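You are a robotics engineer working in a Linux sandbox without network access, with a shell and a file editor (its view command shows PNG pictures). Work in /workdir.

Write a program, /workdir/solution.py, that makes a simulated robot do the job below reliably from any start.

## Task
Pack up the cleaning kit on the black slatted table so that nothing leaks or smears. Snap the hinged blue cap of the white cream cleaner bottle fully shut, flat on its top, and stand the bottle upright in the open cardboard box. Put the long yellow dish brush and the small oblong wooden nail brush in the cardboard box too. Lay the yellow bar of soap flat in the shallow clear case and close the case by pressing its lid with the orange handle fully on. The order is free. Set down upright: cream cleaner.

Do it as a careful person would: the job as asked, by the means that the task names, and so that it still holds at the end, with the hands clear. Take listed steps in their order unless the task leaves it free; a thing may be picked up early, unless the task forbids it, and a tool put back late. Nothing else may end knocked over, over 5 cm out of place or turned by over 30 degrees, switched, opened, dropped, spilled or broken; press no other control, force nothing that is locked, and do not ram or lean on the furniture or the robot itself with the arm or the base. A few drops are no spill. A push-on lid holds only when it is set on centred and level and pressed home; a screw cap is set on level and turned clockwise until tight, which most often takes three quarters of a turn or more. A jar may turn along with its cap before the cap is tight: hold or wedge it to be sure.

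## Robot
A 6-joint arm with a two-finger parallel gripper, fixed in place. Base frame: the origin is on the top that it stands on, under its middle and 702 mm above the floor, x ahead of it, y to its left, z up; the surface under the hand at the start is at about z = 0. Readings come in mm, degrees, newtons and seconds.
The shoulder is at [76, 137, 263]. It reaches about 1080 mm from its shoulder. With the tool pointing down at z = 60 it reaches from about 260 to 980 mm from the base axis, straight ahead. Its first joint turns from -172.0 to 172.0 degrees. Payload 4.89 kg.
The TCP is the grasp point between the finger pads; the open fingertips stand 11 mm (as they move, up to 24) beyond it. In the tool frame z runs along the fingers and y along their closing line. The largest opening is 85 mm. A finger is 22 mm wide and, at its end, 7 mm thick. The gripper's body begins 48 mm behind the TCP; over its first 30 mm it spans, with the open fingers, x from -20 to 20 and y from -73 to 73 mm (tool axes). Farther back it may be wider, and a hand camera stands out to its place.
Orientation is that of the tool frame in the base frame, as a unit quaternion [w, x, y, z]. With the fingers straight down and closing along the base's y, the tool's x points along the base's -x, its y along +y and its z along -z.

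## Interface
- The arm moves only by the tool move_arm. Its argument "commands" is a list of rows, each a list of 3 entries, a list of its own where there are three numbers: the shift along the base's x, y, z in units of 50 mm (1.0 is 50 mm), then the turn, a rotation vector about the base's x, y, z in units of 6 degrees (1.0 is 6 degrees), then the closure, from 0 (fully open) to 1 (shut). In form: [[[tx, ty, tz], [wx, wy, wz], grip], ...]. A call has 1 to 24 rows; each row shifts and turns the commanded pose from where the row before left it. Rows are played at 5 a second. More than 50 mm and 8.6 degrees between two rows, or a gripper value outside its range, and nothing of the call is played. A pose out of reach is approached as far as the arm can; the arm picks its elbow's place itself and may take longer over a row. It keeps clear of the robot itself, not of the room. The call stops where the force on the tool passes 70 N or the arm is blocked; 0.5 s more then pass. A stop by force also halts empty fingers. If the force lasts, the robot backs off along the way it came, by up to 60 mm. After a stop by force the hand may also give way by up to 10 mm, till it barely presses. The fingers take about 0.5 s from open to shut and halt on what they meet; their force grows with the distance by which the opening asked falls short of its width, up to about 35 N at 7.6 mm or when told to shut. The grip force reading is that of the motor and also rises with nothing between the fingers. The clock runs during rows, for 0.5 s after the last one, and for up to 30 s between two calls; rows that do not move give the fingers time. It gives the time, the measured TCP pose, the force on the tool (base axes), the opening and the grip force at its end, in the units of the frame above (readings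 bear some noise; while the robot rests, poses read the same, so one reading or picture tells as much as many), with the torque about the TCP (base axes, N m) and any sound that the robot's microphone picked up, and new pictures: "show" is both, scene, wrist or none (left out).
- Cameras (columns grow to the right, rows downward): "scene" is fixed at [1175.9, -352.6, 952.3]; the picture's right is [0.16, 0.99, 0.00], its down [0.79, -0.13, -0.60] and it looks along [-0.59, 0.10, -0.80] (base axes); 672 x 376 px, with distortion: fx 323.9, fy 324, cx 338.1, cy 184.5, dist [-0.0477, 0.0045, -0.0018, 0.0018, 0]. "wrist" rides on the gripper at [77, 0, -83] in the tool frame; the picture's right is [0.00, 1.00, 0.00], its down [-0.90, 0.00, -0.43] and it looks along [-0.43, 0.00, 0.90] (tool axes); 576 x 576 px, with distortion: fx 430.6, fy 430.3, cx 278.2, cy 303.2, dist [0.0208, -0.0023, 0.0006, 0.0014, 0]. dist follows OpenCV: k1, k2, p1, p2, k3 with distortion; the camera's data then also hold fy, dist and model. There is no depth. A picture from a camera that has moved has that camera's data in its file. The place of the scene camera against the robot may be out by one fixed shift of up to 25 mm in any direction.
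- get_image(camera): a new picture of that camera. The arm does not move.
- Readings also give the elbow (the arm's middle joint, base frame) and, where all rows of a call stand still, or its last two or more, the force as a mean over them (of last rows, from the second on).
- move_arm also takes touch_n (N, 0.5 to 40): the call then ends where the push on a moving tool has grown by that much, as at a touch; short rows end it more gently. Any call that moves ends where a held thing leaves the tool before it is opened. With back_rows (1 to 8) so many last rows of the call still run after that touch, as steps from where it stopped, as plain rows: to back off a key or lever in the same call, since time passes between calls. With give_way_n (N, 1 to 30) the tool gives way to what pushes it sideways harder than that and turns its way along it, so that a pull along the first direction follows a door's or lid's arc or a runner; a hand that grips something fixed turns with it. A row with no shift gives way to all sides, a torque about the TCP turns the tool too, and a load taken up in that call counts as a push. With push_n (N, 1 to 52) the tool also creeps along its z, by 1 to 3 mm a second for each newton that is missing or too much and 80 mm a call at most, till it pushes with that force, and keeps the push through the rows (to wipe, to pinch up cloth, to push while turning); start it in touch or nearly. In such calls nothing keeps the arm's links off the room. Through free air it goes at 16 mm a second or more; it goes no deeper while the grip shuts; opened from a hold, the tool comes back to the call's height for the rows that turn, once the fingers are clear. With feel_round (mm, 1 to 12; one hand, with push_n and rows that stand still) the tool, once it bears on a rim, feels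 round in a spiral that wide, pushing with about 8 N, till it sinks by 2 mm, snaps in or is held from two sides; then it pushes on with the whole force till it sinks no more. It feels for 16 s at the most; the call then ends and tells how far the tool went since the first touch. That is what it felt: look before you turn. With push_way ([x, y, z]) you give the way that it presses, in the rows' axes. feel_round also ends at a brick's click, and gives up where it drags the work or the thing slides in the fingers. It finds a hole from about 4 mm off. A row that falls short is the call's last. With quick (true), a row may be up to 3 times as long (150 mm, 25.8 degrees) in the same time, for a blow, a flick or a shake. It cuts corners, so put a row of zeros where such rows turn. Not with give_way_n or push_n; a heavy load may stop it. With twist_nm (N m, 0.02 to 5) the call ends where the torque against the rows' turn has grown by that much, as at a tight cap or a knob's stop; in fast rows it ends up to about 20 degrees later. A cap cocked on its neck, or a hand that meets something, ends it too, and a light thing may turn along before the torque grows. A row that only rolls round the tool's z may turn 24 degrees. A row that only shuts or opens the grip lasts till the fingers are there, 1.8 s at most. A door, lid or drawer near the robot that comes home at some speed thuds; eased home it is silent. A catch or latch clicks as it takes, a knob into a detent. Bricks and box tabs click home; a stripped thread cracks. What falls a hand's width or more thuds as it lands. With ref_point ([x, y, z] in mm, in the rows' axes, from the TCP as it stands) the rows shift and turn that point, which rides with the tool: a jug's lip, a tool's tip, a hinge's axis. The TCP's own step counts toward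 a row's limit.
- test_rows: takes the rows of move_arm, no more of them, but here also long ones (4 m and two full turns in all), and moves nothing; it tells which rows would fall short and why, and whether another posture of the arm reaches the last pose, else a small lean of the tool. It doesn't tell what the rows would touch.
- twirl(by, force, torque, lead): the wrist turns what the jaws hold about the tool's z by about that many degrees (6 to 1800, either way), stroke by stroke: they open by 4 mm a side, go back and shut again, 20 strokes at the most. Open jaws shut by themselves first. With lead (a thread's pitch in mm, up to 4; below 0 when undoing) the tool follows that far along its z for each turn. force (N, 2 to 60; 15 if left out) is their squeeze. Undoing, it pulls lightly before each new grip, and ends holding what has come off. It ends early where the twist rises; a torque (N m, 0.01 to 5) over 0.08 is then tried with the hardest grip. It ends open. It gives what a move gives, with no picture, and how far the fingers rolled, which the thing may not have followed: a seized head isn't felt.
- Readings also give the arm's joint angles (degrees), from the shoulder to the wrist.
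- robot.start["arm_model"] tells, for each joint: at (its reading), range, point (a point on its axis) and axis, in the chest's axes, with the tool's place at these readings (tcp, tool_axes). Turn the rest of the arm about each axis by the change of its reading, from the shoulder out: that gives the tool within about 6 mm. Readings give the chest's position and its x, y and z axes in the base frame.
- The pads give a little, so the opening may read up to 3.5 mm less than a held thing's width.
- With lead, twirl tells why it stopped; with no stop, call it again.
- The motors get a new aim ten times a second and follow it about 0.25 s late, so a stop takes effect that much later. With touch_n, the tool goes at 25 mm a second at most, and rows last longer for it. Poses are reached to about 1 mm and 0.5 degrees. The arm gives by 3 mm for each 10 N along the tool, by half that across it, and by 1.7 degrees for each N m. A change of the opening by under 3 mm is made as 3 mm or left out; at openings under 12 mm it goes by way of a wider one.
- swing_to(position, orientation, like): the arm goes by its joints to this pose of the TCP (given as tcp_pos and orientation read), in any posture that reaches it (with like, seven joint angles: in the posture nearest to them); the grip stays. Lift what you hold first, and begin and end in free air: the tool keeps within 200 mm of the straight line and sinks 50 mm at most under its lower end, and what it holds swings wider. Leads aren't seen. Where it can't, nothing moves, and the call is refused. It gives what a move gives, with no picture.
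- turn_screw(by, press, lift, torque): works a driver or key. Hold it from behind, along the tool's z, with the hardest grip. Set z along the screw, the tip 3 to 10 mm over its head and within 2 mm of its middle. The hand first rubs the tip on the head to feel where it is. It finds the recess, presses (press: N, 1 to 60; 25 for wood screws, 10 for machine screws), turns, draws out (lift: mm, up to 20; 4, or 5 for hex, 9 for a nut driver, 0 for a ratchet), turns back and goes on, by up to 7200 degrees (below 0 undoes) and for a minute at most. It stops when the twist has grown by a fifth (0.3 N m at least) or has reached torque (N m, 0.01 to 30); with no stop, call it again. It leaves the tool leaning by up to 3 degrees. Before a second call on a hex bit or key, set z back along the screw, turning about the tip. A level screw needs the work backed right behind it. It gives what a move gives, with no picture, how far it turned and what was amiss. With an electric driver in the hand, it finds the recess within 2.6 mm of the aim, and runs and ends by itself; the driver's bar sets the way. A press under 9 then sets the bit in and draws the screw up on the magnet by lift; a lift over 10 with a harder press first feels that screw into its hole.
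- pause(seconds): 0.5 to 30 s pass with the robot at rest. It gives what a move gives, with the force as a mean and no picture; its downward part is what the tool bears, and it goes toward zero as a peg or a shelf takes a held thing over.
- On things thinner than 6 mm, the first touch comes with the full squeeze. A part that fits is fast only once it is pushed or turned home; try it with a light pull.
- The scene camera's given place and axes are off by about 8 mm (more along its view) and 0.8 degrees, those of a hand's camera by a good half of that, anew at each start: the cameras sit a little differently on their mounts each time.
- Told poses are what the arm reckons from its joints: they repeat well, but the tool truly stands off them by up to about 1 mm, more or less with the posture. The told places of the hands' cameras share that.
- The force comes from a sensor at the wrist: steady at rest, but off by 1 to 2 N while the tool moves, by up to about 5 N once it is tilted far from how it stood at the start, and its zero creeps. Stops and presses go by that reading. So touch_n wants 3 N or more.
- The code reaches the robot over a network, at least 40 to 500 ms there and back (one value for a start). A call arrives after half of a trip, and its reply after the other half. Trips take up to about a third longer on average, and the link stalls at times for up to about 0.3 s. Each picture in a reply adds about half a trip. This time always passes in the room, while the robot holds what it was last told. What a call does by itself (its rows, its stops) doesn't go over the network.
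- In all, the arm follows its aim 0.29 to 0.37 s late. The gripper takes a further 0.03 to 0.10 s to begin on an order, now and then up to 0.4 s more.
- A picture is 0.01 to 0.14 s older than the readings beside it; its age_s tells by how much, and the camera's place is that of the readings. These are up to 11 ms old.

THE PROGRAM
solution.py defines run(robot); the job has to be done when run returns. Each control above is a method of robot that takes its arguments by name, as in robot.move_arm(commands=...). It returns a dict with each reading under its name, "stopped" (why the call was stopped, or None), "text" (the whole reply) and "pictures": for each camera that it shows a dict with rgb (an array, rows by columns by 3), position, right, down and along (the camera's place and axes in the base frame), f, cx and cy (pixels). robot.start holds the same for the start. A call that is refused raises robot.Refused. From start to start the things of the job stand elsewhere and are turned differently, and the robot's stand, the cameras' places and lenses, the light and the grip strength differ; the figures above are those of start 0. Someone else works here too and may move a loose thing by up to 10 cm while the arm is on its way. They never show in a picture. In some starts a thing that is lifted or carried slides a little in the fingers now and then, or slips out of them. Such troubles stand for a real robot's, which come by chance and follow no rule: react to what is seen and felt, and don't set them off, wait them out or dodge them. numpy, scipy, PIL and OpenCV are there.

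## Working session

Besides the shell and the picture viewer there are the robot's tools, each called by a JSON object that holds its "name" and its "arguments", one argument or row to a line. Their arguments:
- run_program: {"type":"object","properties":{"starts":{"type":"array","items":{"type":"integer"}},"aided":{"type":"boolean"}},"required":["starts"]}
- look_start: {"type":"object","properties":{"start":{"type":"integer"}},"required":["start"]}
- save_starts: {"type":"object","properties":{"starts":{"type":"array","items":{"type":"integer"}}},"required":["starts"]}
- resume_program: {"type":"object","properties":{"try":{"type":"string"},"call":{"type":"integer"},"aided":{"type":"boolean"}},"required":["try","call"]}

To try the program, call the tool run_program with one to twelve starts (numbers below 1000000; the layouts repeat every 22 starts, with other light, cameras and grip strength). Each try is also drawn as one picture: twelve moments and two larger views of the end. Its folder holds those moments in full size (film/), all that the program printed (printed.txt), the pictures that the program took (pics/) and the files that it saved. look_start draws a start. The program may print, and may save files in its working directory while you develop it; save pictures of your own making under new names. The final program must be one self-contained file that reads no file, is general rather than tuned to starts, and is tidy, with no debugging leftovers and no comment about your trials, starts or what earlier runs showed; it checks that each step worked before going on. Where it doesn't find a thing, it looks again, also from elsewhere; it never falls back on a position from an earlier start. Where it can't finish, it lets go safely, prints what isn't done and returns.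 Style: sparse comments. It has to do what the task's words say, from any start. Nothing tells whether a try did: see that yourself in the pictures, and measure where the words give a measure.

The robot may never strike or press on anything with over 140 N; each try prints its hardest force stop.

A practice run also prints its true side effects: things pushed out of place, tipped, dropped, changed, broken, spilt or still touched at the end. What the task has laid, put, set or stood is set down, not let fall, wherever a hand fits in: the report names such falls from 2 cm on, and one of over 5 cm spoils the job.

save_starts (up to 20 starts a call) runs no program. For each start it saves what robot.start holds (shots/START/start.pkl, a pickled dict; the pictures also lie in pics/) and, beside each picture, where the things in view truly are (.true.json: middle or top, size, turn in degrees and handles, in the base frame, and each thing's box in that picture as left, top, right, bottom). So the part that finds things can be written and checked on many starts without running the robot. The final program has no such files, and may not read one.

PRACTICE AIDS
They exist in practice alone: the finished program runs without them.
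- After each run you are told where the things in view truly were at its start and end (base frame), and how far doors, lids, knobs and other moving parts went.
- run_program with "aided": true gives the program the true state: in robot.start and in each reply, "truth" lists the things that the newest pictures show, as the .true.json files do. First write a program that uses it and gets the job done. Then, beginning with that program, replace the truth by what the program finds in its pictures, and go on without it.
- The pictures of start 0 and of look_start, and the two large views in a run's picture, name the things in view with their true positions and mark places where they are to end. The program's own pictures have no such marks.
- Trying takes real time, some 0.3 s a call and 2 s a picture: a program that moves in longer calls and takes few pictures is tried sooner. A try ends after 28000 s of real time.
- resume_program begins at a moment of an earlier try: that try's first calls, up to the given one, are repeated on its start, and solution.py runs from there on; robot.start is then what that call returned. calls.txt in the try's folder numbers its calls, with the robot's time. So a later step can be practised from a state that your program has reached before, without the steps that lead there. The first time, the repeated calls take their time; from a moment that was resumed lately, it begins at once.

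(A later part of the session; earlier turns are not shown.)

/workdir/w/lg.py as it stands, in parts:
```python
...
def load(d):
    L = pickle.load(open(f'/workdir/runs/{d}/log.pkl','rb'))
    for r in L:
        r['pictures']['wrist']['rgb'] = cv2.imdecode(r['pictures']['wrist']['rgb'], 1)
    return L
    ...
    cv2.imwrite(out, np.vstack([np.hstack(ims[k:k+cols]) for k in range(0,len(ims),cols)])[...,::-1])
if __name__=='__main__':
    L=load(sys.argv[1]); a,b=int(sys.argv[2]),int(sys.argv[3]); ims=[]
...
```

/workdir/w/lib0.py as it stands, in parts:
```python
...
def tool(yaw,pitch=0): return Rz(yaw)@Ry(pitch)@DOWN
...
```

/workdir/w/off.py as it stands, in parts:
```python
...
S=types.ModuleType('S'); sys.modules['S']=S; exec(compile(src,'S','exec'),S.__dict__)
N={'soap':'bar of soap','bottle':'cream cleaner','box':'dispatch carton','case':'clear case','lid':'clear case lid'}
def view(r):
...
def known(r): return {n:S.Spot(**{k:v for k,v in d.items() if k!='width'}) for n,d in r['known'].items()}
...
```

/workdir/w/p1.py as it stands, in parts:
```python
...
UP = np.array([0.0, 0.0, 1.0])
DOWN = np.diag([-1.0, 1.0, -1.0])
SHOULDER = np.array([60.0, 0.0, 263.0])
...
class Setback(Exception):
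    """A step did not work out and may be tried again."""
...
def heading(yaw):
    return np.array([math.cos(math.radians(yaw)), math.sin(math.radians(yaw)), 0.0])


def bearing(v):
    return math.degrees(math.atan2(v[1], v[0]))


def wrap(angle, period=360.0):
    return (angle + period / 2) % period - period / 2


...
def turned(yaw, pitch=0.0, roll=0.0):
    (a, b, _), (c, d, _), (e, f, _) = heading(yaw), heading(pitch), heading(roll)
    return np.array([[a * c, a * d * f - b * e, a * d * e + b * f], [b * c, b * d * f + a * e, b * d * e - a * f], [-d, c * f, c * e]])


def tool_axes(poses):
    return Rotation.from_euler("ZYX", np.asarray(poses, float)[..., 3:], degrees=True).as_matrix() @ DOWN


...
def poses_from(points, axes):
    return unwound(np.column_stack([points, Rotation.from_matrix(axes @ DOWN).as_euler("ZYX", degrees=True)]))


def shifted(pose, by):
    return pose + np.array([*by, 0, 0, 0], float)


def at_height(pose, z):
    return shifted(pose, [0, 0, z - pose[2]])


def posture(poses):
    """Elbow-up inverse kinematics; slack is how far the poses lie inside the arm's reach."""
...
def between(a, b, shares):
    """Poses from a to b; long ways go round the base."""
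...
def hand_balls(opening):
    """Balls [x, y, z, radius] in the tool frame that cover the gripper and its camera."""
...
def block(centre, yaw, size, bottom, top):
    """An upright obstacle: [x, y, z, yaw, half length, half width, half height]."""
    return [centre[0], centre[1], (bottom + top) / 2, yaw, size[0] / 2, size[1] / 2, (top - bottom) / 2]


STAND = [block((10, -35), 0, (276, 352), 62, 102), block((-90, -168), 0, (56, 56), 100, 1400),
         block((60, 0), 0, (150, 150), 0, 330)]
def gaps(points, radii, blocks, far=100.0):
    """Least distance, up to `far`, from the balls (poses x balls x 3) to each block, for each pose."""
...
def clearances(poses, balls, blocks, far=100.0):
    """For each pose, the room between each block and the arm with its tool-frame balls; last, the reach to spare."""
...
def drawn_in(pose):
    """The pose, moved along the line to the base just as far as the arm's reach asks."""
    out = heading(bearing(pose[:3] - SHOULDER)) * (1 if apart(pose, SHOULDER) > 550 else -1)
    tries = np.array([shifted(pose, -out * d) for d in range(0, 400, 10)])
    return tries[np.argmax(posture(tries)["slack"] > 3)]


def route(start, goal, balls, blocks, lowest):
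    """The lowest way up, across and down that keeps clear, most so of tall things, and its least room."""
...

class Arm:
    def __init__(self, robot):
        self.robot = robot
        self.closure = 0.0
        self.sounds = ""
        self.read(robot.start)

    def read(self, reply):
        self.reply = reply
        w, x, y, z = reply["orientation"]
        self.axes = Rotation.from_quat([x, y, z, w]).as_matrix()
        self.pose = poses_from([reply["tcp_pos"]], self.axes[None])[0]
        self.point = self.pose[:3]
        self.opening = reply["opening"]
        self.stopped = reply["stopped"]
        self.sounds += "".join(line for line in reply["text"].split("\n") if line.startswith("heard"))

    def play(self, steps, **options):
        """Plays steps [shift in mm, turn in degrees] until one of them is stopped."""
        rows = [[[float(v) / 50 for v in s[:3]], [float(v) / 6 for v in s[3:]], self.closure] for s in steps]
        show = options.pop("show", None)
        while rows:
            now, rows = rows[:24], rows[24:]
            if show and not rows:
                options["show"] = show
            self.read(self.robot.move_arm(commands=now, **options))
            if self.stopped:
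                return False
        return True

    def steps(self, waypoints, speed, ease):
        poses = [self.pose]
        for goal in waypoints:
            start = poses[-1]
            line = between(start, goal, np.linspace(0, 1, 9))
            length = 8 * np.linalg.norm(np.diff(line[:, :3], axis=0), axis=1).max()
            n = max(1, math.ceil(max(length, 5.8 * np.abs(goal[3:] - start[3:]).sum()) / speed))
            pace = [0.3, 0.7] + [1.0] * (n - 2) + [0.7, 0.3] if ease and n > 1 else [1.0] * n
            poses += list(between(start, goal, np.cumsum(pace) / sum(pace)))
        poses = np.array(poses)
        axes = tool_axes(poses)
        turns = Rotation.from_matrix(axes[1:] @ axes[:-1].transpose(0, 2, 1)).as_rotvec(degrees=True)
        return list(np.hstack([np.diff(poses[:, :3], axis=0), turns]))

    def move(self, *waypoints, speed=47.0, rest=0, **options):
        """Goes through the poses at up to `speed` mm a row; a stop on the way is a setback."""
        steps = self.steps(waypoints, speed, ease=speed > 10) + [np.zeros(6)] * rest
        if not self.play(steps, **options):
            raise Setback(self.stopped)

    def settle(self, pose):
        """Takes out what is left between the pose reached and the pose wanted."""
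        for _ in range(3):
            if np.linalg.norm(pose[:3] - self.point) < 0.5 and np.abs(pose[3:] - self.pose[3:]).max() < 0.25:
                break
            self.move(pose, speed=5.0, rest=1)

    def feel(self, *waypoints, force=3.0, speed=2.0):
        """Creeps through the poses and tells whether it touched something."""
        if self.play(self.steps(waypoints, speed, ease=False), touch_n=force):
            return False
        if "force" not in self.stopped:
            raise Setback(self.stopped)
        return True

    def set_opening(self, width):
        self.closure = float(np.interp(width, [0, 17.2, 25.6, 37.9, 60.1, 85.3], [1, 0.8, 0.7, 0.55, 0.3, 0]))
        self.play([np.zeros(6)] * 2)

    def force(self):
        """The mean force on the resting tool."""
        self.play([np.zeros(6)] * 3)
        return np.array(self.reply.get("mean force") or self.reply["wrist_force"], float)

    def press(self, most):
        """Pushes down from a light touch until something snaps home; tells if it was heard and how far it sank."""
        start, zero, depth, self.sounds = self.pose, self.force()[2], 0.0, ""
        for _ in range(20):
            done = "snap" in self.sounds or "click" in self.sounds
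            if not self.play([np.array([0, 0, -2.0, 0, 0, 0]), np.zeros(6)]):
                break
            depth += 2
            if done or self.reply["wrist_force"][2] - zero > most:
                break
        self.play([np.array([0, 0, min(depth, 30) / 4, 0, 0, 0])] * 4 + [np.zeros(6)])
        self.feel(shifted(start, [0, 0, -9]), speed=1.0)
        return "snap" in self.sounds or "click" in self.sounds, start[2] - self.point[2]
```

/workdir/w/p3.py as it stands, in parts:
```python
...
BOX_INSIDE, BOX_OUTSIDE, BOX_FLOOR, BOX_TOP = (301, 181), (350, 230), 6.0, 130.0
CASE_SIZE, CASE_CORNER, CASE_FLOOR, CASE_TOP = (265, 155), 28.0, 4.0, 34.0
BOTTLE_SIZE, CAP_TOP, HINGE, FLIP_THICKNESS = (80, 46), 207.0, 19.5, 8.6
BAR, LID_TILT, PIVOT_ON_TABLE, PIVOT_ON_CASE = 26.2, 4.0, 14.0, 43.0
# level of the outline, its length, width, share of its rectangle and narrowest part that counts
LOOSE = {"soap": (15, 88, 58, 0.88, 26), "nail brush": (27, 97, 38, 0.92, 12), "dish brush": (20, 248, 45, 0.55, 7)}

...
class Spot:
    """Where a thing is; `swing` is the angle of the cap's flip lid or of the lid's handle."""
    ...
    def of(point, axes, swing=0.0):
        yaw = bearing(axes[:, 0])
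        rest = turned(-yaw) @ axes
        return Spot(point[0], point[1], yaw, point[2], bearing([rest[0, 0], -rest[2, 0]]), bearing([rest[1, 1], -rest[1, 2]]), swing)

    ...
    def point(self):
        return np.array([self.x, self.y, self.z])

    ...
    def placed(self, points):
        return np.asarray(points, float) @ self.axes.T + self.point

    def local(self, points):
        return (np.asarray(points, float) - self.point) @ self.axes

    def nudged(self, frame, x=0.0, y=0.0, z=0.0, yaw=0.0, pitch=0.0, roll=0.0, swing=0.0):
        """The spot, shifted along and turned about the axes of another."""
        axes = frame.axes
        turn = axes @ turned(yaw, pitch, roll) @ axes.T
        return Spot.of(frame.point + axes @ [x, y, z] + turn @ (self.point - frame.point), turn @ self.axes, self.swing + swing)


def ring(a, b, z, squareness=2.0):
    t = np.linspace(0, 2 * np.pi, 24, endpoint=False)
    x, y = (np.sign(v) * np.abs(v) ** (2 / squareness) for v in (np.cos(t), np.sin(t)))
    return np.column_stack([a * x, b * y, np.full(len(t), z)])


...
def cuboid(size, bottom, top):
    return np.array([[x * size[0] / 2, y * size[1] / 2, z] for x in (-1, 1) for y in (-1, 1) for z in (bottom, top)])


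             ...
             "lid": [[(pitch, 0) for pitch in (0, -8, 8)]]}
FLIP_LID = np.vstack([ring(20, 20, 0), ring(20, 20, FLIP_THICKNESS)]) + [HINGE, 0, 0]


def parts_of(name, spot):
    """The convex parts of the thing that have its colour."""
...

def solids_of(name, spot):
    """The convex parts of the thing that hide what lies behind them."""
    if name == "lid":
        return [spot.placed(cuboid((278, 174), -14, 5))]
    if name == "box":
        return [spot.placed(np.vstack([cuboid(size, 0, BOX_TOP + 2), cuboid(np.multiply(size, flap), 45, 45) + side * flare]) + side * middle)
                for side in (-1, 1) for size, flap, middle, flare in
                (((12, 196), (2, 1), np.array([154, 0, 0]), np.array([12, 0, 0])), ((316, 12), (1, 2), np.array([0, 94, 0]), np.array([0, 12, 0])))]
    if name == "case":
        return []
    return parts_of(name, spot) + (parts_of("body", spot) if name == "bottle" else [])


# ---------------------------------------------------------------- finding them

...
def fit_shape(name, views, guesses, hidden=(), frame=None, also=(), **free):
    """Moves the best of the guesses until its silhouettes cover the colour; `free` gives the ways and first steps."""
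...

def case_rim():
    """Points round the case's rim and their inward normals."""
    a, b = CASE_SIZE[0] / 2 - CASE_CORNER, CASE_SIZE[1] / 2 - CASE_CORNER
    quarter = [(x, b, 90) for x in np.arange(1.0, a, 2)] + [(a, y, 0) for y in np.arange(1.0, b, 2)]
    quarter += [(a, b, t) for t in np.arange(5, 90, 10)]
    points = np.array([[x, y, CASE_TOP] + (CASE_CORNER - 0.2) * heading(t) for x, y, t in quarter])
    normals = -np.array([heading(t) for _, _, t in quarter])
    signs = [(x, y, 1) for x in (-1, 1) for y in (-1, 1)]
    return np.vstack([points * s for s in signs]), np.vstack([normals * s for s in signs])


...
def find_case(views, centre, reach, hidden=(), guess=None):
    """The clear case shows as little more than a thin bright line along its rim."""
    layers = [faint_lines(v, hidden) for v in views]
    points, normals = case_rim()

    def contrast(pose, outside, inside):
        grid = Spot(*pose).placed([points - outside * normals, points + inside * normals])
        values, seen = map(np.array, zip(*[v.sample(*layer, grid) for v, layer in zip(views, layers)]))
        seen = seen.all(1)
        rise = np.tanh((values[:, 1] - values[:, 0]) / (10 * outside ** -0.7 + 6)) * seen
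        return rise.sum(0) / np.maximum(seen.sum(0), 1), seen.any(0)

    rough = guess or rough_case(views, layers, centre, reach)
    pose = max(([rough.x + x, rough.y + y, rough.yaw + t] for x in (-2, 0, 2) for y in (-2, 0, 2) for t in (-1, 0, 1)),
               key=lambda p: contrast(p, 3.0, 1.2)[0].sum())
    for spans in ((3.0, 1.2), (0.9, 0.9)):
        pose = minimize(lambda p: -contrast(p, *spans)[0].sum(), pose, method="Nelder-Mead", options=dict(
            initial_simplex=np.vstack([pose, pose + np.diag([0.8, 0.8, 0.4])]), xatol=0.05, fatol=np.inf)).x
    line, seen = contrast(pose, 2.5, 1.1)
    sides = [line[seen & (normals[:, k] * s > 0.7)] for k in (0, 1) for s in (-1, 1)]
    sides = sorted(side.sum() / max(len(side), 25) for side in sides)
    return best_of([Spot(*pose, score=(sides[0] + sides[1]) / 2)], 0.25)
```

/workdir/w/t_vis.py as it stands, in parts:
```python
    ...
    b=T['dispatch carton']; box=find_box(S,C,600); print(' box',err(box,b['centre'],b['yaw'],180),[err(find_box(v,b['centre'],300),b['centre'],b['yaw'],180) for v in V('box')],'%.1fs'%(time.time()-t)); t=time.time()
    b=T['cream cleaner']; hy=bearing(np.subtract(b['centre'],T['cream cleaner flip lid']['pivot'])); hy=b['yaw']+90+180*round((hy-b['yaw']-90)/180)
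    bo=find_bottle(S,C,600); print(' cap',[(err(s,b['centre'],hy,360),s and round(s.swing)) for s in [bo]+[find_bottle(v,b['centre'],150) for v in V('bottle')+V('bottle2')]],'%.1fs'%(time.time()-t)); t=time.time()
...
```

```bash
cd /workdir/w; python - <<'E'
s=open('p1.py').read()
a=s.index('class Arm:')
s=s[:a]+'''class Arm:
    def __init__(self, robot):
        self.robot = robot
        self.closure = 0.0
        self.loaded = False
        self.sounds = ""
        self.read(robot.start)

    def read(self, reply):
        self.reply = reply
        w, x, y, z = reply["orientation"]
        self.axes = Rotation.from_quat([x, y, z, w]).as_matrix()
        self.pose = poses_from([reply["tcp_pos"]], self.axes[None])[0]
        self.point = self.pose[:3]
        self.opening = reply["opening"]
        self.stopped = reply["stopped"]
        self.sounds += "".join(line for line in reply["text"].split("\\n") if line.startswith("heard"))

    def play(self, steps, show="none", **options):
        """Plays steps [shift in mm, turn in degrees] until one of them is stopped."""
        rows = [[[float(v) / 50 for v in s[:3]], [float(v) / 6 for v in s[3:]], self.closure] for s in steps]
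        while rows:
            now, rows = rows[:24], rows[24:]
            try:
                self.read(self.robot.move_arm(commands=now, show="none" if rows else show, **options))
            except self.robot.Refused as refusal:
                raise Setback(f"a move was refused ({refusal})") from refusal
            if self.loaded and self.opening < 3:
                raise Setback("it slipped out of the fingers")
            if self.stopped:
                return False
        return True

    def rest(self, rows=1, **options):
        self.play([np.zeros(6)] * rows, **options)

    def steps(self, waypoints, speed, ease):
        poses = [self.pose]
        for goal in waypoints:
            start = poses[-1]
            line = between(start, goal, np.linspace(0, 1, 9))
            length = 8 * np.linalg.norm(np.diff(line[:, :3], axis=0), axis=1).max()
            n = max(1, math.ceil(max(length, 5.8 * np.abs(goal[3:] - start[3:]).sum()) / speed))
            pace = [0.3, 0.7] + [1.0] * (n - 2) + [0.7, 0.3] if ease and n > 1 else [1.0] * n
            poses += list(between(start, goal, np.cumsum(pace) / sum(pace)))
        poses = np.array(poses)
        axes = tool_axes(poses)
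        turns = Rotation.from_matrix(axes[1:] @ axes[:-1].transpose(0, 2, 1)).as_rotvec(degrees=True)
        return list(np.hstack([np.diff(poses[:, :3], axis=0), turns]))

    def move(self, *waypoints, speed=47.0, rest=0, **options):
        """Goes through the poses at up to `speed` mm a row; a stop on the way is a setback."""
        steps = self.steps(waypoints, speed, ease=speed > 10) + [np.zeros(6)] * rest
        if not self.play(steps, **options):
            raise Setback(self.stopped)

    def lift(self, height, speed=14.0, **options):
        self.move(drawn_in(shifted(self.pose, height * UP)), speed=speed, **options)

    def settle(self, pose):
        """Takes out what is left between the pose reached and the pose wanted."""
        for _ in range(3):
            if np.linalg.norm(pose[:3] - self.point) < 0.5 and np.abs(pose[3:] - self.pose[3:]).max() < 0.25:
                break
            self.move(pose, speed=5.0, rest=1)

    def feel(self, *waypoints, force=3.0, speed=2.0):
        """Creeps through the poses and tells whether it touched something."""
        if self.play(self.steps(waypoints, speed, ease=False), touch_n=force):
            return False
        if "force" not in self.stopped:
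            raise Setback(self.stopped)
        return True

    def set_opening(self, width):
        self.loaded = False
        self.closure = float(np.interp(width, [0, 17.2, 25.6, 37.9, 60.1, 85.3], [1, 0.8, 0.7, 0.55, 0.3, 0]))
        self.rest(2)

    def release(self, play):
        """Eases the grip before it opens, so that nothing is flung aside."""
        width = self.opening
        for more in (-3.5, -0.5, 3, play) if width > 16 else (play,):
            self.set_opening(width + more)

    def push(self):
        """The mean upward force on the resting tool."""
        self.rest(3)
        return (self.reply.get("mean force") or self.reply["wrist_force"])[2]

    def snapped(self):
        return "snap" in self.sounds or "click" in self.sounds

    def press(self, most=55.0):
        """Pushes down from a light touch until something snaps home, and comes back to a light touch."""
        start, zero, depth = self.pose, self.push(), 0.0
        for _ in range(24):
            home = self.snapped()
            if not self.play([np.array([0, 0, -2.0, 0, 0, 0]), np.zeros(6)]):
                break
            depth += 2
            if home or self.reply["wrist_force"][2] - zero > most:
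                break
        self.play([np.array([0, 0, min(depth, 30) / 4, 0, 0, 0])] * 4 + [np.zeros(6)])
        self.feel(shifted(start, -9 * UP), speed=1.0)
'''
open('p1.py','w').write(s)

s=open('p3.py').read()
a=s.index('def solids_of'); b=s.index('# ---------------------------------------------------------------- finding them')
s=s[:a]+'''def solids_of(name, spot):
    """The convex parts of the thing that hide what lies behind them."""
    if name == "lid":
        return [spot.placed(cuboid((278, 174), -14, 5))]
    if name == "box":
        return [spot.placed(wall * [side, side, 1]) for wall in BOX_WALLS for side in (-1, 1)]
    if name == "case":
        return []
    return parts_of(name, spot) + (parts_of("body", spot) if name == "bottle" else [])


'''+s[b:]
s=s.replace('''+ [HINGE, 0, 0]
''','''+ [HINGE, 0, 0]
BOX_WALLS = [np.vstack([cuboid((12, 196), 0, BOX_TOP + 2) + [154, 0, 0], cuboid((24, 196), 45, 45) + [166, 0, 0]]),
             np.vstack([cuboid((316, 12), 0, BOX_TOP + 2) + [0, 94, 0], cuboid((316, 24), 45, 45) + [0, 106, 0]])]
''')
s=s.replace('''def case_rim():''','''def find_held(name, view, spot, tool, hidden):
    """The held thing, which may have slid or turned between the fingers; `tool` has the fingers pointing along its -z."""
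    if name != "lid":
        guesses = [spot.nudged(tool, x=x, pitch=pitch) for x in (0, -12, 12) for pitch in (0, -12, 12, -25, 25, -40, 40)]
        return fit_shape(name, [view], guesses, hidden, tool, ("body",) * (name == "bottle"), x=3, pitch=5)
    bar = Spot.of(spot.placed(turned(0, 0, -spot.swing) @ [0, -BAR, 0]), turned(wrap(tool.yaw - spot.yaw, 180)) @ spot.axes)
    flat = Spot.of(bar.placed([0, BAR, 0]), bar.axes)
    guesses = [flat.nudged(bar, roll=-swing) for swing in range(0, 120, 15)]
    handle = fit_shape(name, [view], guesses, hidden, bar, x=3, y=1, z=2, pitch=2, roll=6)
    x, y, _ = handle.point - tool.axes[:, 1] * tool.local(handle.placed([0, -BAR, 0]))[1]
    return replace(spot, x=x, y=y, yaw=bar.yaw, score=handle.score)


def case_rim():''')
open('p3.py','w').write(s)
E
cat > p4.py <<'E'

# ---------------------------------------------------------------- planning

def ball_grid(xs, ys, zs, radius):
    return np.array([[*p, radius] for p in itertools.product(xs, ys, zs)], float)


@dataclass
class Handling:
    target: str
    width: float        # where it is gripped
    opening: float
    grips: list         # offset along it, height of the pads, and what speaks against that grip
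    carried: float      # least height on the way
    rise: float         # height over its place at which it arrives
    sag: float          # allowance for its sliding in the fingers
    balls: np.ndarray


HANDLING = {
    "dish brush": Handling("box", 22, 50, [(10, 26, 0), (-15, 21.5, 3), (35, 29, 3), (-40, 21.5, 7), (-65, 21.5, 12)], 100, 194, 45,
                           np.vstack([ball_grid(range(-114, 80, 16), (0,), (13,), 13), [[99, 0, 24, 26]]])),
    "nail brush": Handling("box", 36, 62, [(0, 21.5, 0), (-12, 21.5, 5), (12, 21.5, 5), (-24, 21.5, 10), (24, 21.5, 10)], 100, 184, 35,
                           ball_grid((-31, -10, 10, 31), (0,), (18,), 19)),
    "bottle": Handling("box", 40, 75, [(0, 203, 0)], 70, 160, 10, ball_grid((0,), (-18, 0, 18), (20, 55, 90, 125), 23)),
    "soap": Handling("case", 56, 85, [(0, 21.5, 0), (-15, 21.5, 8), (15, 21.5, 8)], 50, 46, 0, ball_grid((-29, 0, 29), (-14, 14), (15,), 15)),
    "lid": Handling("case", 10, 26, [(0, 14, 0), (-24, 14, 4), (24, 14, 4)], 75, 45, 15,
                    ball_grid(range(-125, 126, 25), range(-75, 76, 25), (-13,), 14)),
}
HOVER, RELEASE, LOWEST_GRIP = 95.0, 12.0, 27.5


def within(target, size, points):
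    return bool((np.abs(target.local(points)[..., :2]) < np.divide(size, 2)).all())


def floor_under(point, known):
    for name, size, floor in (("box", BOX_INSIDE, BOX_FLOOR), ("case", CASE_SIZE, CASE_FLOOR)):
        if name in known and within(known[name], size, point):
            return floor
    return 0.0


def in_place(name, known):
    handling = HANDLING[name]
    if name not in known or handling.target not in known:
        return False
    spot, target = known[name], known[handling.target]
    points = spot.placed(handling.balls[:, :3])
    if name == "soap":
        return within(target, np.subtract(CASE_SIZE, 40), points) and spot.tilt < 8
    if name == "bottle":
        return within(target, BOX_INSIDE, points) and spot.tilt < 5 and spot.z < BOX_FLOOR + 8
    return within(target, BOX_INSIDE, points) and points[:, 2].max() < BOX_TOP - 30


def squared(name, spot):
    """The spot with the thing's back up: rolling a brush or turning the soap over hardly changes its outline."""
    if name not in LOOSE:
        return spot
    middle = np.array([0.0, 0.0, 24.0 if name == "dish brush" else 16.0])
    axes = turned(spot.yaw, spot.pitch, wrap(spot.roll, 180) if name == "soap" else 0.0)
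    return Spot.of(spot.placed(middle) - axes @ middle, axes)


def walls(spot, inside, outside, top):
    (a, b), (c, d) = inside, outside
    return [block(spot.placed([s * x, s * y, 0]), spot.yaw, size, -50, top) for s in (-1, 1)
            for x, y, size in (((a + c) / 4, 0, ((c - a) / 2, d)), (0, (b + d) / 4, (c, (d - b) / 2)))]


def blocks_of(name, spot):
    if name == "box":
        return walls(spot, BOX_INSIDE, BOX_OUTSIDE, BOX_TOP)
    if name == "case":
        return walls(spot, (228, 120), CASE_SIZE, CASE_TOP)
    if name == "lid" or spot.tilt > 8:
        points = np.vstack(solids_of(name, spot))
        centre, size, yaw = cv2.minAreaRect(points[:, :2].astype(np.float32))
        return [block(centre, yaw, size, -50, points[:, 2].max())]
    pieces = {"soap": [(0, 87, 57, 30)], "nail brush": [(0, 95, 36, 34)],
              "dish brush": [(-85, 80, 26, 22), (15, 120, 22, 38), (99, 52, 52, 39)],
              "bottle": [(0, 46, 80, 170), (0, 46, 56, 217)] + [(-32, 60, 44, 252)] * int(spot.swing > 20)}[name]
    return [block(spot.placed([x, 0, 0]), spot.yaw, size, -50, spot.z + top) for x, *size, top in pieces]


class Hold:
    """How the tool stands in the frame of the thing that it holds."""

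    def __init__(self, name, spot, pose):
        self.name, self.handling, self.swing = name, HANDLING[name], spot.swing
        self.axes = spot.axes.T @ tool_axes(pose)
        self.point = spot.local(pose[:3])

    def poses(self, points, frames):
        return poses_from(points + frames @ self.point, frames @ self.axes)

    def pose(self, spot):
        return self.poses(spot.point, spot.axes[None])[0]

    def spot(self, pose):
        axes = tool_axes(pose) @ self.axes.T
        return Spot.of(pose[:3] - axes @ self.point, axes, self.swing)

    def balls(self):
        balls = np.vstack([self.handling.balls, self.handling.balls - [0, 0, self.handling.sag, 0]])
        return np.column_stack([(balls[:, :3] - self.point) @ self.axes, balls[:, 3]])


def room_above(poses, balls, blocks, heights):
    return np.min([clearances(shifted(poses, h * UP), balls, blocks, 20.0) for h in heights], (0, 2))


def grasps(name, spot, floor):
    """Tool poses that take the thing, each with what speaks against it."""
    for (along, height, cost), lean, flip in itertools.product(HANDLING[name].grips, (0, -10, 10, -20, 20, -30), (0, 180)):
        across = -BAR * math.cos(math.radians(spot.swing)) if name == "lid" else 0.0
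        middle = spot.placed([along, across, height + 10 * abs(heading(lean)[1]) * (name != "bottle")])
        axes = spot.axes @ turned(flip, lean) @ DOWN
        pose = poses_from([middle - 6 * axes[:, 2]], axes[None])[0]
        yield at_height(pose, max(pose[2], floor + LOWEST_GRIP)), cost + 0.12 * abs(lean)


def in_box(box, along, across, yaw):
    """A spot on the box's floor; `along` and `across` count toward the robot."""
    x, y, _ = box.placed([*(np.sign(box.local(SHOULDER)[:2]) * [along, across]), 0])
    return Spot(x, y, box.yaw + yaw, BOX_FLOOR)


def choices(*ranges):
    return np.array(list(itertools.product(*ranges)), float)


def places(name, known, blocks):
    """Where the thing may end: points, frames and their worth."""
    handling = HANDLING[name]
    target = known[handling.target]
    if name == "lid":
        z, options = PIVOT_ON_CASE, choices((0,), (0,), (0, 180), (0,))
    elif name == "soap":
        z, options = CASE_FLOOR, choices(range(-60, 61, 15), (0,), range(0, 360, 30), (0,))
    elif name == "bottle":
        z, options = BOX_FLOOR, choices(range(-108, 109, 12), range(-54, 55, 6), range(0, 360, 30), (0,))
    else:
        along, turn = (range(-20, 21, 10), 5) if name == "dish brush" else (range(-96, 97, 16), 15)
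        z, options = BOX_FLOOR, choices(along, range(-54, 55, 6), [t + d * turn for t in (0, 180) for d in range(-3, 4)], (0, -14, 14))
    points = target.placed(np.column_stack([options[:, :2], z + 0.2 * np.abs(options[:, 3])]))
    frames = Rotation.from_euler("ZX", options[:, 2:] + [target.yaw, 0], degrees=True).as_matrix()
    if name == "lid":
        return points, frames, np.zeros(len(points))
    balls = points[:, None] + handling.balls[:, :3] @ frames.transpose(0, 2, 1), handling.balls[:, 3]
    room = gaps(*balls, blocks, 20.0).min(1)
    worth = np.minimum(room, 18 if name == "bottle" else 13) - 0.2 * np.abs(options[:, 3])
    if name == "soap":
        worth -= 0.03 * np.abs(options[:, 0]) + 0.02 * np.abs(wrap(options[:, 2], 180))
    if name.endswith("brush") and not in_place("bottle", known):
        worth += gaps(*balls, blocks_of("bottle", in_box(target, 92, 48, 90)), 14.0).min(1)
    if name == "dish brush" and not in_place("nail brush", known):
        worth += 0.5 * gaps(*balls, blocks_of("nail brush", in_box(target, -20, 14, 0)), 32.0).min(1)
    order = [k for k in np.argsort(-worth) if room[k] > 3][:2500]
    return points[order], frames[order], worth[order]


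def best_place(hold, options, blocks, start):
    """The tool's best pose for setting the held thing down, and its worth."""
    points, frames, worth = options
    if not len(points):
        return None, -np.inf
    poses = hold.poses(points, frames)
    room = posture(shifted(poses, hold.handling.rise * UP))["slack"] + 3
    near = room > 3
    if near.any():
        hand = hand_balls(hold.handling.width + RELEASE)
        room[near] = np.minimum(room[near], room_above(poses[near], hand, blocks, (0, 45, 90)))
    worth = np.where(room > 3, worth + 1.5 * np.minimum(room, 15) - 0.006 * np.abs(poses[:, 3] - start[3]), -np.inf)
    return poses[worth.argmax()] if np.isfinite(worth.max()) else None, worth.max()


def plan_grasp(name, spot, known, blocks, shunned):
    """The grasp with the most room both where the thing lies and where it goes, and the opening for it."""
    handling, options, ranked = HANDLING[name], places(name, known, blocks), []
    for pose, cost in grasps(name, spot, floor_under(spot.point, known)):
        cost += 15 * sum(np.linalg.norm(pose[:3] - point) < 11 for point in shunned)
        for opening, tight in ((handling.opening, 0), (handling.width + 14, 8)):
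            room = room_above(pose, hand_balls(opening), blocks, (0, 30, 60, HOVER))[0]
            if room > 1:
                ranked.append((1.5 * min(room, 15) - cost - tight, pose, opening))
    best, best_worth = None, -np.inf
    for worth, pose, opening in sorted(ranked, key=lambda r: -r[0]):
        if worth + options[2].max(initial=-np.inf) + 22 > best_worth:
            worth += best_place(Hold(name, spot, pose), options, blocks, pose)[1]
            if worth > best_worth:
                best, best_worth = (pose, opening), worth
    if best is None:
        raise Setback(f"there is no room to move the {name}")
    return best


def plan_raising(spot, known, blocks):
    """The tool's poses that take the fallen bottle by its cap and tip it up over the edge of its base."""
    axis = spot.axes[:, 2]
    across = heading(bearing(axis) + 90)
    base = spot.placed(ring(22, 39, 0, 2.5))
    edge = spot.point + np.cross(axis, across) * ((base - spot.point) @ np.cross(axis, across)).min()
    shares = np.linspace(0, 1, 10)
    turns = Rotation.from_rotvec(-spot.tilt * shares[:, None] * across, degrees=True)
    pads = edge + turns.apply(spot.placed([0, 0, 200]) - edge)
    floor, best = floor_under(pads[0], known), (-np.inf, None)
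    for lean, follow, flip in itertools.product(range(0, 61, 15), (1.0, 0.66, 0.33, 0.0), (0, 180)):
        leans = lean - follow * spot.tilt * shares
        axes = np.array([turned(bearing(axis), pitch) @ turned(flip) @ DOWN for pitch in leans])
        way = poses_from(pads - 6 * axes[:, :, 2], axes)
        way[:, 2] = np.maximum(way[:, 2], floor + LOWEST_GRIP)
        hand, ground = hand_balls(HANDLING["bottle"].opening), block(pads[0], 0, (900, 900), -50, floor - 8)
        room = min(room_above(way[0], hand, blocks + [ground], (0, 30, 60, HOVER))[0], clearances(way, hand, blocks).min())
        worth = min(room, 12) + 20 * follow - 0.15 * np.abs(leans).max()
        if room > 1 and np.abs(leans).max() < 61 and np.abs(np.diff(way[:, 3])).max() < 90 and worth > best[0]:
            best = worth, way
    if best[1] is None:
        raise Setback("there is no room to stand the bottle up")
    return best[1], Spot.of(edge + turns[-1].apply(spot.point - edge), turns[-1].as_matrix() @ spot.axes)
E
cat > t_plan.py <<'E'
for f in ('p1','p2','p3','p4'): exec(open(f+'.py').read())
import json,glob,time,sys
np.set_printoptions(precision=0,suppress=True,linewidth=200)
def layout(i):
    T={}
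    for f in glob.glob(f'/workdir/shots/{i}/pics/*scene.true.json'):
        j=json.load(open(f)); j=j if isinstance(j,list) else j['things']
        for t in j:
            if 'centre' in t and t['name'] not in T: T[t['name']]=t
    S=lambda n:Spot(*T[n]['centre'][:2],T[n]['yaw'])
    K={'box':S('dispatch carton'),'case':S('clear case'),'soap':S('bar of soap'),'nail brush':S('nail brush'),'dish brush':S('dish brush'),'bottle':S('cream cleaner')}
    K['bottle'].yaw=bearing(np.subtract(T['cream cleaner']['centre'],T['cream cleaner flip lid']['pivot'])); K['bottle'].swing=0
    K['lid']=Spot(567,-579,-45,14,roll=-4)
    return K
def blocks(K,skip): return STAND+[b for n,s in K.items() if n not in skip for b in blocks_of(n,s)]
if __name__=='__main__':
  for i in map(int,sys.argv[1:]):
    K=layout(i); t=time.time(); print('layout',i)
    for n in ('dish brush','nail brush','bottle','soap','lid'):
        H=HANDLING[n]
        B=blocks(K,[n]+(['case','soap'] if n=='lid' else []))
        try: g,o=plan_grasp(n,K[n],K,B,[])
        except Setback: print('  NO PLAN',n); continue
        h=Hold(n,K[n],g); p,w=best_place(h,places(n,K,B),B,g); s=h.spot(p); tg=K[H.target]
        way,room=route(shifted(g,[0,0,40]),shifted(p,[0,0,H.rise]),np.vstack([hand_balls(H.width),h.balls()]),blocks(K,[n]),H.carried+h.point[2])
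        r1,r2,r3=room_above(g,hand_balls(o),B,(0,30,60,90))[0],room_above(p,hand_balls(H.width+12),B,(0,40,80))[0],gaps(s.placed(H.balls[:,:3])[None],H.balls[:,3],B).min()
        if min(r1,r2,r3)<10 or room<13 or abs(g[4])>11 or abs(h.point[0]-H.grips[0][0])>5 or o!=H.opening: print('  %-10s'%n,'along %4.0f lean %4.0f open %d'%(h.point[0],g[4],o),'room %3.0f %3.0f'%(r1,r2),'thing %3.0f'%r3,'at',tg.local(s.point)[:2],round(wrap(s.yaw-tg.yaw)),round(s.roll),'turn',round(p[3]-g[3]),'route %3.0f z %3.0f'%(room,max(q[2] for q in way)))
        K[n]=s
    print('   %.1fs'%(time.time()-t))
E
(python t_plan.py 0 1 2 3 4 5 6 7 8 9 10 > o0.txt &  python t_plan.py 11 12 13 14 15 16 17 18 19 20 21 > o1.txt; wait); cat o0.txt o1.txt | grep -v '^   '; grep -h '^   ' o0.txt o1.txt | tr '\n' ' '
```

```text
layout 0
  lid        along   -0 lean    0 open 26 room  20  20 thing  92 at [0. 0.] 180 0 turn 5 route  12 z 115
layout 1
  nail brush along   -3 lean  -30 open 62 room   8   6 thing   7 at [ 16. -36.] -45 14 turn -151 route  29 z 252
  lid        along   -0 lean    0 open 26 room  20  20 thing  44 at [0. 0.] 0 0 turn -7 route  12 z 115
layout 2
  dish brush along   10 lean    0 open 50 room  16  19 thing  24 at [  0. -30.] -180 14 turn 36 route  12 z 234
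  nail brush along  -21 lean  -30 open 62 room  16   5 thing   5 at [-0. 36.] -45 0 turn 42 route  13 z 222
  lid        along   -0 lean    0 open 26 room  20  20 thing  35 at [0. 0.] 0 0 turn 16 route  12 z 115
layout 3
  dish brush along   10 lean    0 open 50 room  20  14 thing  16 at [ 10. -36.] 5 -14 turn -11 route  11 z 252
  lid        along   -0 lean    0 open 26 room  20  20 thing  53 at [0. 0.] 180 0 turn 32 route  12 z 115
layout 4
  lid        along   -0 lean    0 open 26 room  20  20 thing   9 at [0. 0.] 180 0 turn 23 route   9 z 115
layout 5
  lid        along   -0 lean    0 open 26 room  20  20 thing  92 at [0. 0.] -180 0 turn -71 route   8 z 115
layout 6
  nail brush along    1 lean  -10 open 62 room  20   3 thing   8 at [ 16. -42.] 45 0 turn -28 route  22 z 229
  lid        along   -0 lean    0 open 26 room  20  20 thing  67 at [0. 0.] -180 0 turn 16 route  12 z 115
layout 7
  nail brush along    2 lean  -20 open 62 room  11  16 thing  14 at [ 80. -36.] 135 0 turn -52 route  22 z 221
  lid        along   -0 lean    0 open 26 room  20  20 thing  45 at [0. 0.] 0 0 turn 0 route  12 z 115
layout 8
  lid        along   -0 lean    0 open 26 room  20  20 thing  56 at [0. 0.] 0 0 turn 0 route  12 z 115
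layout 9
  lid        along   -0 lean    0 open 26 room  20  20 thing   4 at [0. 0.] 0 0 turn 2 route   4 z 115
layout 10
  nail brush along   -1 lean  -10 open 62 room  20   3 thing   7 at [ 16. -42.] -135 0 turn -35 route  22 z 219
  lid        along   -0 lean    0 open 26 room  20  20 thing 100 at [0. 0.] 0 0 turn 4 route  12 z 115
layout 11
  NO PLAN dish brush
  lid        along   -0 lean    0 open 26 room  20  20 thing  42 at [0. 0.] 0 0 turn 13 route   2 z 115
layout 12
  dish brush along   10 lean    0 open 50 room  20  14 thing  16 at [-10.  36.] -175 -14 turn -27 route   2 z 234
  lid        along   -0 lean    0 open 26 room  20  20 thing  38 at [0. 0.] 0 0 turn 0 route  12 z 115
layout 13
  nail brush along   25 lean  -10 open 62 room   9  11 thing  11 at [ 48. -36.] 135 -14 turn -9 route   2 z 221
  lid        along   -0 lean    0 open 26 room  20  20 thing  42 at [0. 0.] 0 0 turn 8 route  12 z 115
layout 14
  NO PLAN nail brush
  lid        along   -0 lean    0 open 26 room  20  20 thing  20 at [0. 0.] 180 0 turn -3 route   2 z 115
layout 15
  dish brush along   10 lean    0 open 50 room  17  14 thing  16 at [-10.  36.] -175 -14 turn -35 route   6 z 234
  lid        along   -0 lean    0 open 26 room  20  20 thing  52 at [0. 0.] 180 0 turn -9 route  12 z 115
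layout 16
  dish brush along   10 lean    0 open 50 room  20  19 thing  23 at [ -0. -30.] -180 14 turn 11 route   2 z 372
  nail brush along   -3 lean  -30 open 62 room  20   6 thing   7 at [-16.  36.] 135 14 turn 40 route  39 z 252
  lid        along   -0 lean    0 open 26 room  20  20 thing  72 at [0. 0.] 0 0 turn -11 route  12 z 115
layout 17
  lid        along   -0 lean    0 open 26 room  20  20 thing  32 at [0. 0.] 0 0 turn 0 route  12 z 115
layout 18
  dish brush along   36 lean   10 open 50 room  17  16 thing  18 at [-10.  42.] -170 -14 turn 276 route  25 z 238
  lid        along   -0 lean    0 open 26 room  20  20 thing  53 at [0. 0.] 0 0 turn 0 route  12 z 115
layout 19
  nail brush along   -2 lean  -20 open 62 room  20  15 thing  13 at [ 96. -24.] -45 14 turn -65 route  34 z 231
  lid        along   -0 lean    0 open 26 room  20  20 thing  20 at [0. 0.] 180 0 turn -17 route  12 z 115
layout 20
  nail brush along   -1 lean  -10 open 62 room  20   3 thing   7 at [-16.  42.] 45 0 turn 52 route  18 z 219
  lid        along   -0 lean    0 open 26 room  20  20 thing  97 at [0. 0.] 0 0 turn -4 route  12 z 115
layout 21
  lid        along   -0 lean    0 open 26 room  20  20 thing  67 at [0. 0.] -180 0 turn -2 route  12 z 115
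   3.0s    5.4s    2.8s    2.7s    2.9s    3.0s    6.5s    3.1s    2.9s    1.9s    6.7s    0.8s    2.8s    2.1s    1.8s    2.5s    5.6s    3.1s    1.1s    1.7s    6.5s    2.9s 
```

```bash
cd /workdir/w; python - <<'E'
s=open('t_plan.py').read()
s=s.replace("if min(r1,r2,r3)<10 or room<13 or","if V and n!='lid' and n!='soap' or min(r1,r2)<10 or (r3<10 or room<11) and n!='lid' or").replace("import json","import os; V=os.environ.get('V')\nimport json")
s=s.replace("print('layout',i)","print('layout',i,'box',K['box'].point[:2],K['box'].yaw,'shoulder in box',K['box'].local(SHOULDER)[:2])")
open('t_plan.py','w').write(s)
E
V=1 python t_plan.py 0 1 2 6 10 11 13 14 19
```

```text
layout 0 box [821. -47.] 125.0 shoulder in box [475. 596.]
  dish brush along   11 lean   10 open 50 room  20  15 thing  16 at [ 10. -36.] 5 -14 turn 112 route  23 z 235
  nail brush along   -1 lean  -10 open 62 room  20  15 thing  14 at [-80.  30.] 135 0 turn 2 route  33 z 229
  bottle     along    0 lean    0 open 75 room  20  20 thing  18 at [24. 36.] -60 0 turn 10 route  27 z 379
   3.1s
layout 1 box [820. -14.] -50.0 shoulder in box [-499. -573.]
  dish brush along   10 lean    0 open 50 room  20  19 thing  24 at [ 0. 30.] 0 14 turn -5 route  15 z 372
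  nail brush along   -3 lean  -30 open 62 room   8   6 thing   7 at [ 16. -36.] -45 14 turn -151 route  29 z 252
  bottle     along    0 lean    0 open 75 room  20  20 thing  19 at [-84. -36.] 60 0 turn 49 route  27 z 379
   5.3s
layout 2 box [783. -37.] 134.0 shoulder in box [529. 494.]
  dish brush along   10 lean    0 open 50 room  16  19 thing  24 at [  0. -30.] -180 14 turn 36 route  12 z 234
  nail brush along  -21 lean  -30 open 62 room  16   5 thing   5 at [-0. 36.] -45 0 turn 42 route  13 z 222
  bottle     along    0 lean    0 open 75 room  20  20 thing  16 at [84. 42.] 60 0 turn 61 route  27 z 379
   2.9s
layout 6 box [806. -88.] -45.0 shoulder in box [-590. -465.]
  dish brush along   10 lean    0 open 50 room  20  19 thing  15 at [10. 30.] 0 14 turn 8 route  23 z 234
  nail brush along    1 lean  -10 open 62 room  20   3 thing   8 at [ 16. -42.] 45 0 turn -28 route  22 z 229
  bottle     along    0 lean    0 open 75 room  20  20 thing  18 at [-84. -36.] 120 0 turn -54 route  27 z 379
   6.5s
layout 10 box [762.  28.] -44.0 shoulder in box [-486. -508.]
  dish brush along   10 lean    0 open 50 room  20  19 thing  24 at [ 0. 30.] 0 14 turn -1 route  42 z 352
  nail brush along   -1 lean  -10 open 62 room  20   3 thing   7 at [ 16. -42.] -135 0 turn -35 route  22 z 219
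  bottle     along    0 lean    0 open 75 room  20  20 thing  19 at [-84. -36.] 60 0 turn 61 route  27 z 379
   6.4s
layout 11 box [ 972. -140.] -38.0 shoulder in box [-805. -451.]
  NO PLAN dish brush
  nail brush along    1 lean  -10 open 62 room  20  16 thing  63 at [-16.   0.] 165 0 turn -9 route  22 z 219
  bottle     along    0 lean    0 open 75 room  20  20 thing  18 at [-84. -48.] 90 0 turn 34 route  27 z 379
   0.7s
layout 13 box [ 993. -117.] -42.0 shoulder in box [-772. -537.]
  dish brush along   11 lean  -10 open 50 room  20  15 thing  24 at [ 0. 36.] -175 -14 turn -49 route  43 z 254
  nail brush along   25 lean  -10 open 62 room   9  11 thing  11 at [ 48. -36.] 135 -14 turn -9 route   2 z 221
  bottle     along   -1 lean  -10 open 75 room  20  20 thing  19 at [-84. -48.] 90 0 turn 75 route  27 z 379
   1.9s
layout 14 box [ 959. -137.] 42.0 shoulder in box [-576.  703.]
  dish brush along   11 lean   10 open 50 room  20  15 thing  16 at [-10. -36.] 175 14 turn 94 route  26 z 235
  NO PLAN nail brush
  bottle     along    0 lean    0 open 75 room  20  20 thing  19 at [-72.  48.] 90 0 turn -9 route  27 z 379
   1.7s
layout 19 box [ 947. -159.] -45.0 shoulder in box [-740. -515.]
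  dish brush along   10 lean    0 open 50 room  20  14 thing  16 at [-10.  36.] -175 -14 turn 16 route  41 z 252
  nail brush along   -2 lean  -20 open 62 room  20  15 thing  13 at [ 96. -24.] -45 14 turn -65 route  34 z 231
  bottle     along    0 lean    0 open 75 room  20  20 thing  19 at [-84. -48.] -90 0 turn -22 route  27 z 379
   1.7s
```

```bash
cd /workdir/w; python - <<'E'
s=open('p4.py').read()
old=s[s.index('        along, turn = (range(-20, 21, 10), 5)'):s.index('    points = target.placed(')]
new='''        along, turn = (range(-12, 13, 12), 6) if name == "dish brush" else (range(-100, 101, 20), 22.5)
        turns = [t + d * turn for t in (0, 180) for d in range(-2, 3)]
        z, options = BOX_FLOOR, choices(along, range(-54, 55, 9), turns, (0, -12, 12, -24, 24))
'''
s=s.replace(old,new)
old=s[s.index('    if name == "dish brush" and not in_place("nail brush"'):s.index('    order = [k for k')]
new='''    if name == "nail brush" and not in_place("dish brush", known):
        lane = [block(in_box(target, 0, -45, 0).point, target.yaw, (260, 46), -50, 50),
                block(in_box(target, 0, -10, 0).point, target.yaw, (40, 60), -50, 50)]
        worth += gaps(*balls, lane, 14.0).min(1)
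'''
s=s.replace(old,new)
open('p4.py','w').write(s)
s=open('t_plan.py').read()
s=s.replace("('dish brush','nail brush','bottle','soap','lid')","('nail brush','dish brush','bottle','soap','lid')")
open('t_plan.py','w').write(s)
E
(V=1 python t_plan.py 0 1 2 3 4 5 6 7 8 9 10 > o0.txt &  V=1 python t_plan.py 11 12 13 14 15 16 17 18 19 20 21 > o1.txt; wait); cat o0.txt o1.txt | grep -v '^   ' | grep -v "bottle.*room  20  20 thing  1[5-9]" | sed 's/open .. //; s/shoulder in box//'; grep -h '^   ' o0.txt o1.txt | tr '\n' ' '
```

```text
layout 0 box [821. -47.] 125.0  [475. 596.]
  nail brush along    0 lean    0 room  20  17 thing  24 at [-80.  27.] -158 -12 turn 69 route  24 z 219
  dish brush along   10 lean    0 room  20  19 thing  13 at [ 12. -45.] 0 -24 turn 109 route  24 z 234
  bottle     along    0 lean    0 room  20  20 thing  22 at [60. 36.] -60 0 turn 10 route  27 z 379
layout 1 box [820. -14.] -50.0  [-499. -573.]
  nail brush along  -25 lean  -10 room  13  17 thing  14 at [ 80. -36.] -45 0 turn -143 route  30 z 229
  dish brush along   10 lean    0 room  20  14 thing  15 at [-12.  27.] 12 12 turn 7 route  15 z 372
layout 2 box [783. -37.] 134.0  [529. 494.]
  nail brush along  -24 lean    0 room  19  17 thing  14 at [-80.  36.] 135 0 turn -138 route  13 z 218
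  dish brush along   10 lean    0 room  16  14 thing  15 at [ 12. -27.] -168 12 turn 48 route  12 z 234
  bottle     along    0 lean    0 room  20  20 thing  20 at [12. 48.] -90 0 turn -89 route  27 z 379
layout 3 box [808.  -8.] 137.0  [553. 504.]
  nail brush along    0 lean    0 room  20  17 thing  24 at [-80.  27.] 22 12 turn -25 route  34 z 228
  dish brush along   10 lean    0 room  20  20 thing  15 at [ 12. -36.] 6 -24 turn -10 route  11 z 252
layout 4 box [823. -89.] -54.0  [-520. -565.]
  nail brush along    0 lean    0 room  20  17 thing  24 at [ 80. -27.] 22 -12 turn 35 route  25 z 219
  dish brush along   10 lean    0 room  20  17 thing  24 at [-0. 45.] -174 -24 turn -7 route  22 z 234
  bottle     along    0 lean    0 room  20  20 thing  20 at [-36. -36.] 120 0 turn -71 route  27 z 379
layout 5 box [765.   9.] 146.0  [579. 402.]
  nail brush along    2 lean  -20 room  20  16 thing  14 at [-80.  36.] -45 0 turn 28 route  34 z 231
  dish brush along   10 lean    0 room  20  20 thing  23 at [  0. -45.] 6 -24 turn -28 route  24 z 234
layout 6 box [806. -88.] -45.0  [-590. -465.]
  nail brush along    0 lean    0 room  20  17 thing  24 at [ 80. -27.] 22 -12 turn -50 route  42 z 248
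  dish brush along   10 lean    0 room  20  19 thing  13 at [-12.  45.] -180 -24 turn 188 route  27 z 234
  bottle     along    0 lean    0 room  20  20 thing  20 at [-84. -36.] 120 0 turn -54 route  27 z 379
layout 7 box [793. -16.] -39.0  [-580. -449.]
  nail brush along    2 lean  -20 room  11  16 thing  14 at [ 80. -36.] 135 0 turn -52 route  22 z 221
  dish brush along   10 lean    0 room  20  14 thing  15 at [-12.  27.] 12 12 turn 85 route  25 z 234
layout 8 box [764. -15.] 128.0  [445. 546.]
  nail brush along    2 lean  -20 room  20  16 thing  14 at [-80.  36.] -45 0 turn 29 route  22 z 221
  dish brush along   10 lean    0 room  20  20 thing  23 at [  0. -45.] 6 -24 turn -7 route  25 z 234
  bottle     along    0 lean    0 room  20  20 thing  20 at [36. 36.] 120 0 turn -28 route  27 z 379
layout 9 box [ 806. -159.] -45.0  [-640. -415.]
  nail brush along    0 lean    0 room  20  17 thing  24 at [ 80. -27.] -158 12 turn 17 route  24 z 219
  dish brush along   10 lean    0 room  20  19 thing  13 at [-12.  45.] -180 -24 turn 53 route  41 z 252
layout 10 box [762.  28.] -44.0  [-486. -508.]
  nail brush along    0 lean    0 room  20  17 thing  24 at [ 80. -27.] -158 12 turn -58 route  24 z 219
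  dish brush along   10 lean    0 room  20  19 thing  14 at [-12.  45.] -180 -24 turn 179 route  27 z 234
  bottle     along    0 lean    0 room  20  20 thing  20 at [-84. -36.] -60 0 turn -59 route  27 z 379
layout 11 box [ 972. -140.] -38.0  [-805. -451.]
  nail brush along    1 lean   10 room  20  20 thing  19 at [ 60. -36.] -135 24 turn 55 route  24 z 221
  NO PLAN dish brush
  bottle     along    0 lean    0 room  20  20 thing  22 at [-96. -30.] 30 0 turn -26 route  27 z 379
layout 12 box [881. -74.] -55.0  [-532. -630.]
  nail brush along    0 lean    0 room  20  17 thing  24 at [ 80. -27.] -158 12 turn -42 route  23 z 219
  dish brush along   10 lean    0 room  20  17 thing  24 at [ 0. 45.] -174 -24 turn -26 route   2 z 234
  bottle     along    0 lean    0 room  20  20 thing  20 at [-36. -36.] -60 0 turn -72 route  27 z 379
layout 13 box [ 993. -117.] -42.0  [-772. -537.]
  nail brush along   26 lean  -20 room   8  17 thing  17 at [ 80. -27.] 135 -24 turn -15 route   2 z 223
  dish brush along   10 lean    0 room  20  19 thing  14 at [-12.  45.] -180 -24 turn -52 route  41 z 332
layout 14 box [ 959. -137.] 42.0  [-576.  703.]
  NO PLAN nail brush
  dish brush along   11 lean   10 room  20  19 thing  16 at [-12.  -0.] -168 0 turn 109 route  23 z 234
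layout 15 box [758.  17.] -44.0  [-490. -497.]
  nail brush along    0 lean    0 room  20  17 thing  24 at [ 80. -27.] 22 -12 turn 57 route  22 z 219
  dish brush along   10 lean    0 room  17  20 thing  15 at [-12.  45.] -174 -24 turn -34 route   6 z 234
  bottle     along    0 lean    0 room  20  20 thing  20 at [-48. -36.] -60 0 turn -5 route  27 z 379
layout 16 box [773.  32.] 129.0  [424. 574.]
  nail brush along    0 lean    0 room  20  17 thing  24 at [-80.  27.] 22 12 turn -65 route  24 z 219
  dish brush along   10 lean    0 room  20  20 thing  13 at [ 12. -27.] 6 -12 turn 197 route   2 z 234
layout 17 box [838. -43.] -54.0  [-492. -604.]
  nail brush along    0 lean    0 room  20  17 thing  24 at [ 80. -27.] -158 12 turn -16 route  25 z 219
  dish brush along   10 lean    0 room  20  19 thing  13 at [-12.  45.] -180 -24 turn 109 route  27 z 234
  bottle     along    0 lean    0 room  20  20 thing  20 at [-84. -36.] 120 0 turn -77 route  27 z 379
layout 18 box [806. -88.] -45.0  [-590. -465.]
  nail brush along    0 lean    0 room  20  17 thing  24 at [ 80. -27.] 22 -12 turn 78 route  23 z 219
  dish brush along   36 lean   10 room  17  15 thing  19 at [-0. 36.] -174 -12 turn 272 route  25 z 238
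layout 19 box [ 947. -159.] -45.0  [-740. -515.]
  nail brush along   -2 lean  -20 room  20  18 thing  26 at [ 80. -36.] 22 -24 turn 16 route  23 z 223
  dish brush along   10 lean    0 room  20  19 thing  13 at [-12.  45.] -180 -24 turn 11 route  41 z 272
  bottle     along    0 lean    0 room  20  20 thing  21 at [-72. -36.] -60 0 turn 8 route  27 z 379
layout 20 box [766.  12.] 151.0  [612. 353.]
  nail brush along    0 lean    0 room  20  17 thing  24 at [-80.  27.] 22 12 turn 30 route  18 z 219
  dish brush along   10 lean    0 room  20  19 thing  14 at [ 12. -45.] 0 -24 turn 175 route  27 z 234
layout 21 box [ 821. -103.] -40.0  [-649. -410.]
  nail brush along    0 lean    0 room  20  17 thing  24 at [ 80. -27.] 22 -12 turn 18 route  23 z 219
  dish brush along   10 lean    0 room  20  19 thing  13 at [-12.  45.] -180 -24 turn -2 route  24 z 234
  bottle     along    0 lean    0 room  20  20 thing  20 at [-84. -36.] 120 0 turn 8 route  27 z 379
   1.0s    1.1s    0.8s    1.0s    1.0s    1.1s    1.0s    0.9s    1.1s    1.0s    1.0s    1.1s    1.0s    1.0s    0.8s    0.9s    1.0s    1.0s    0.9s    1.0s    1.0s    0.9s 
```

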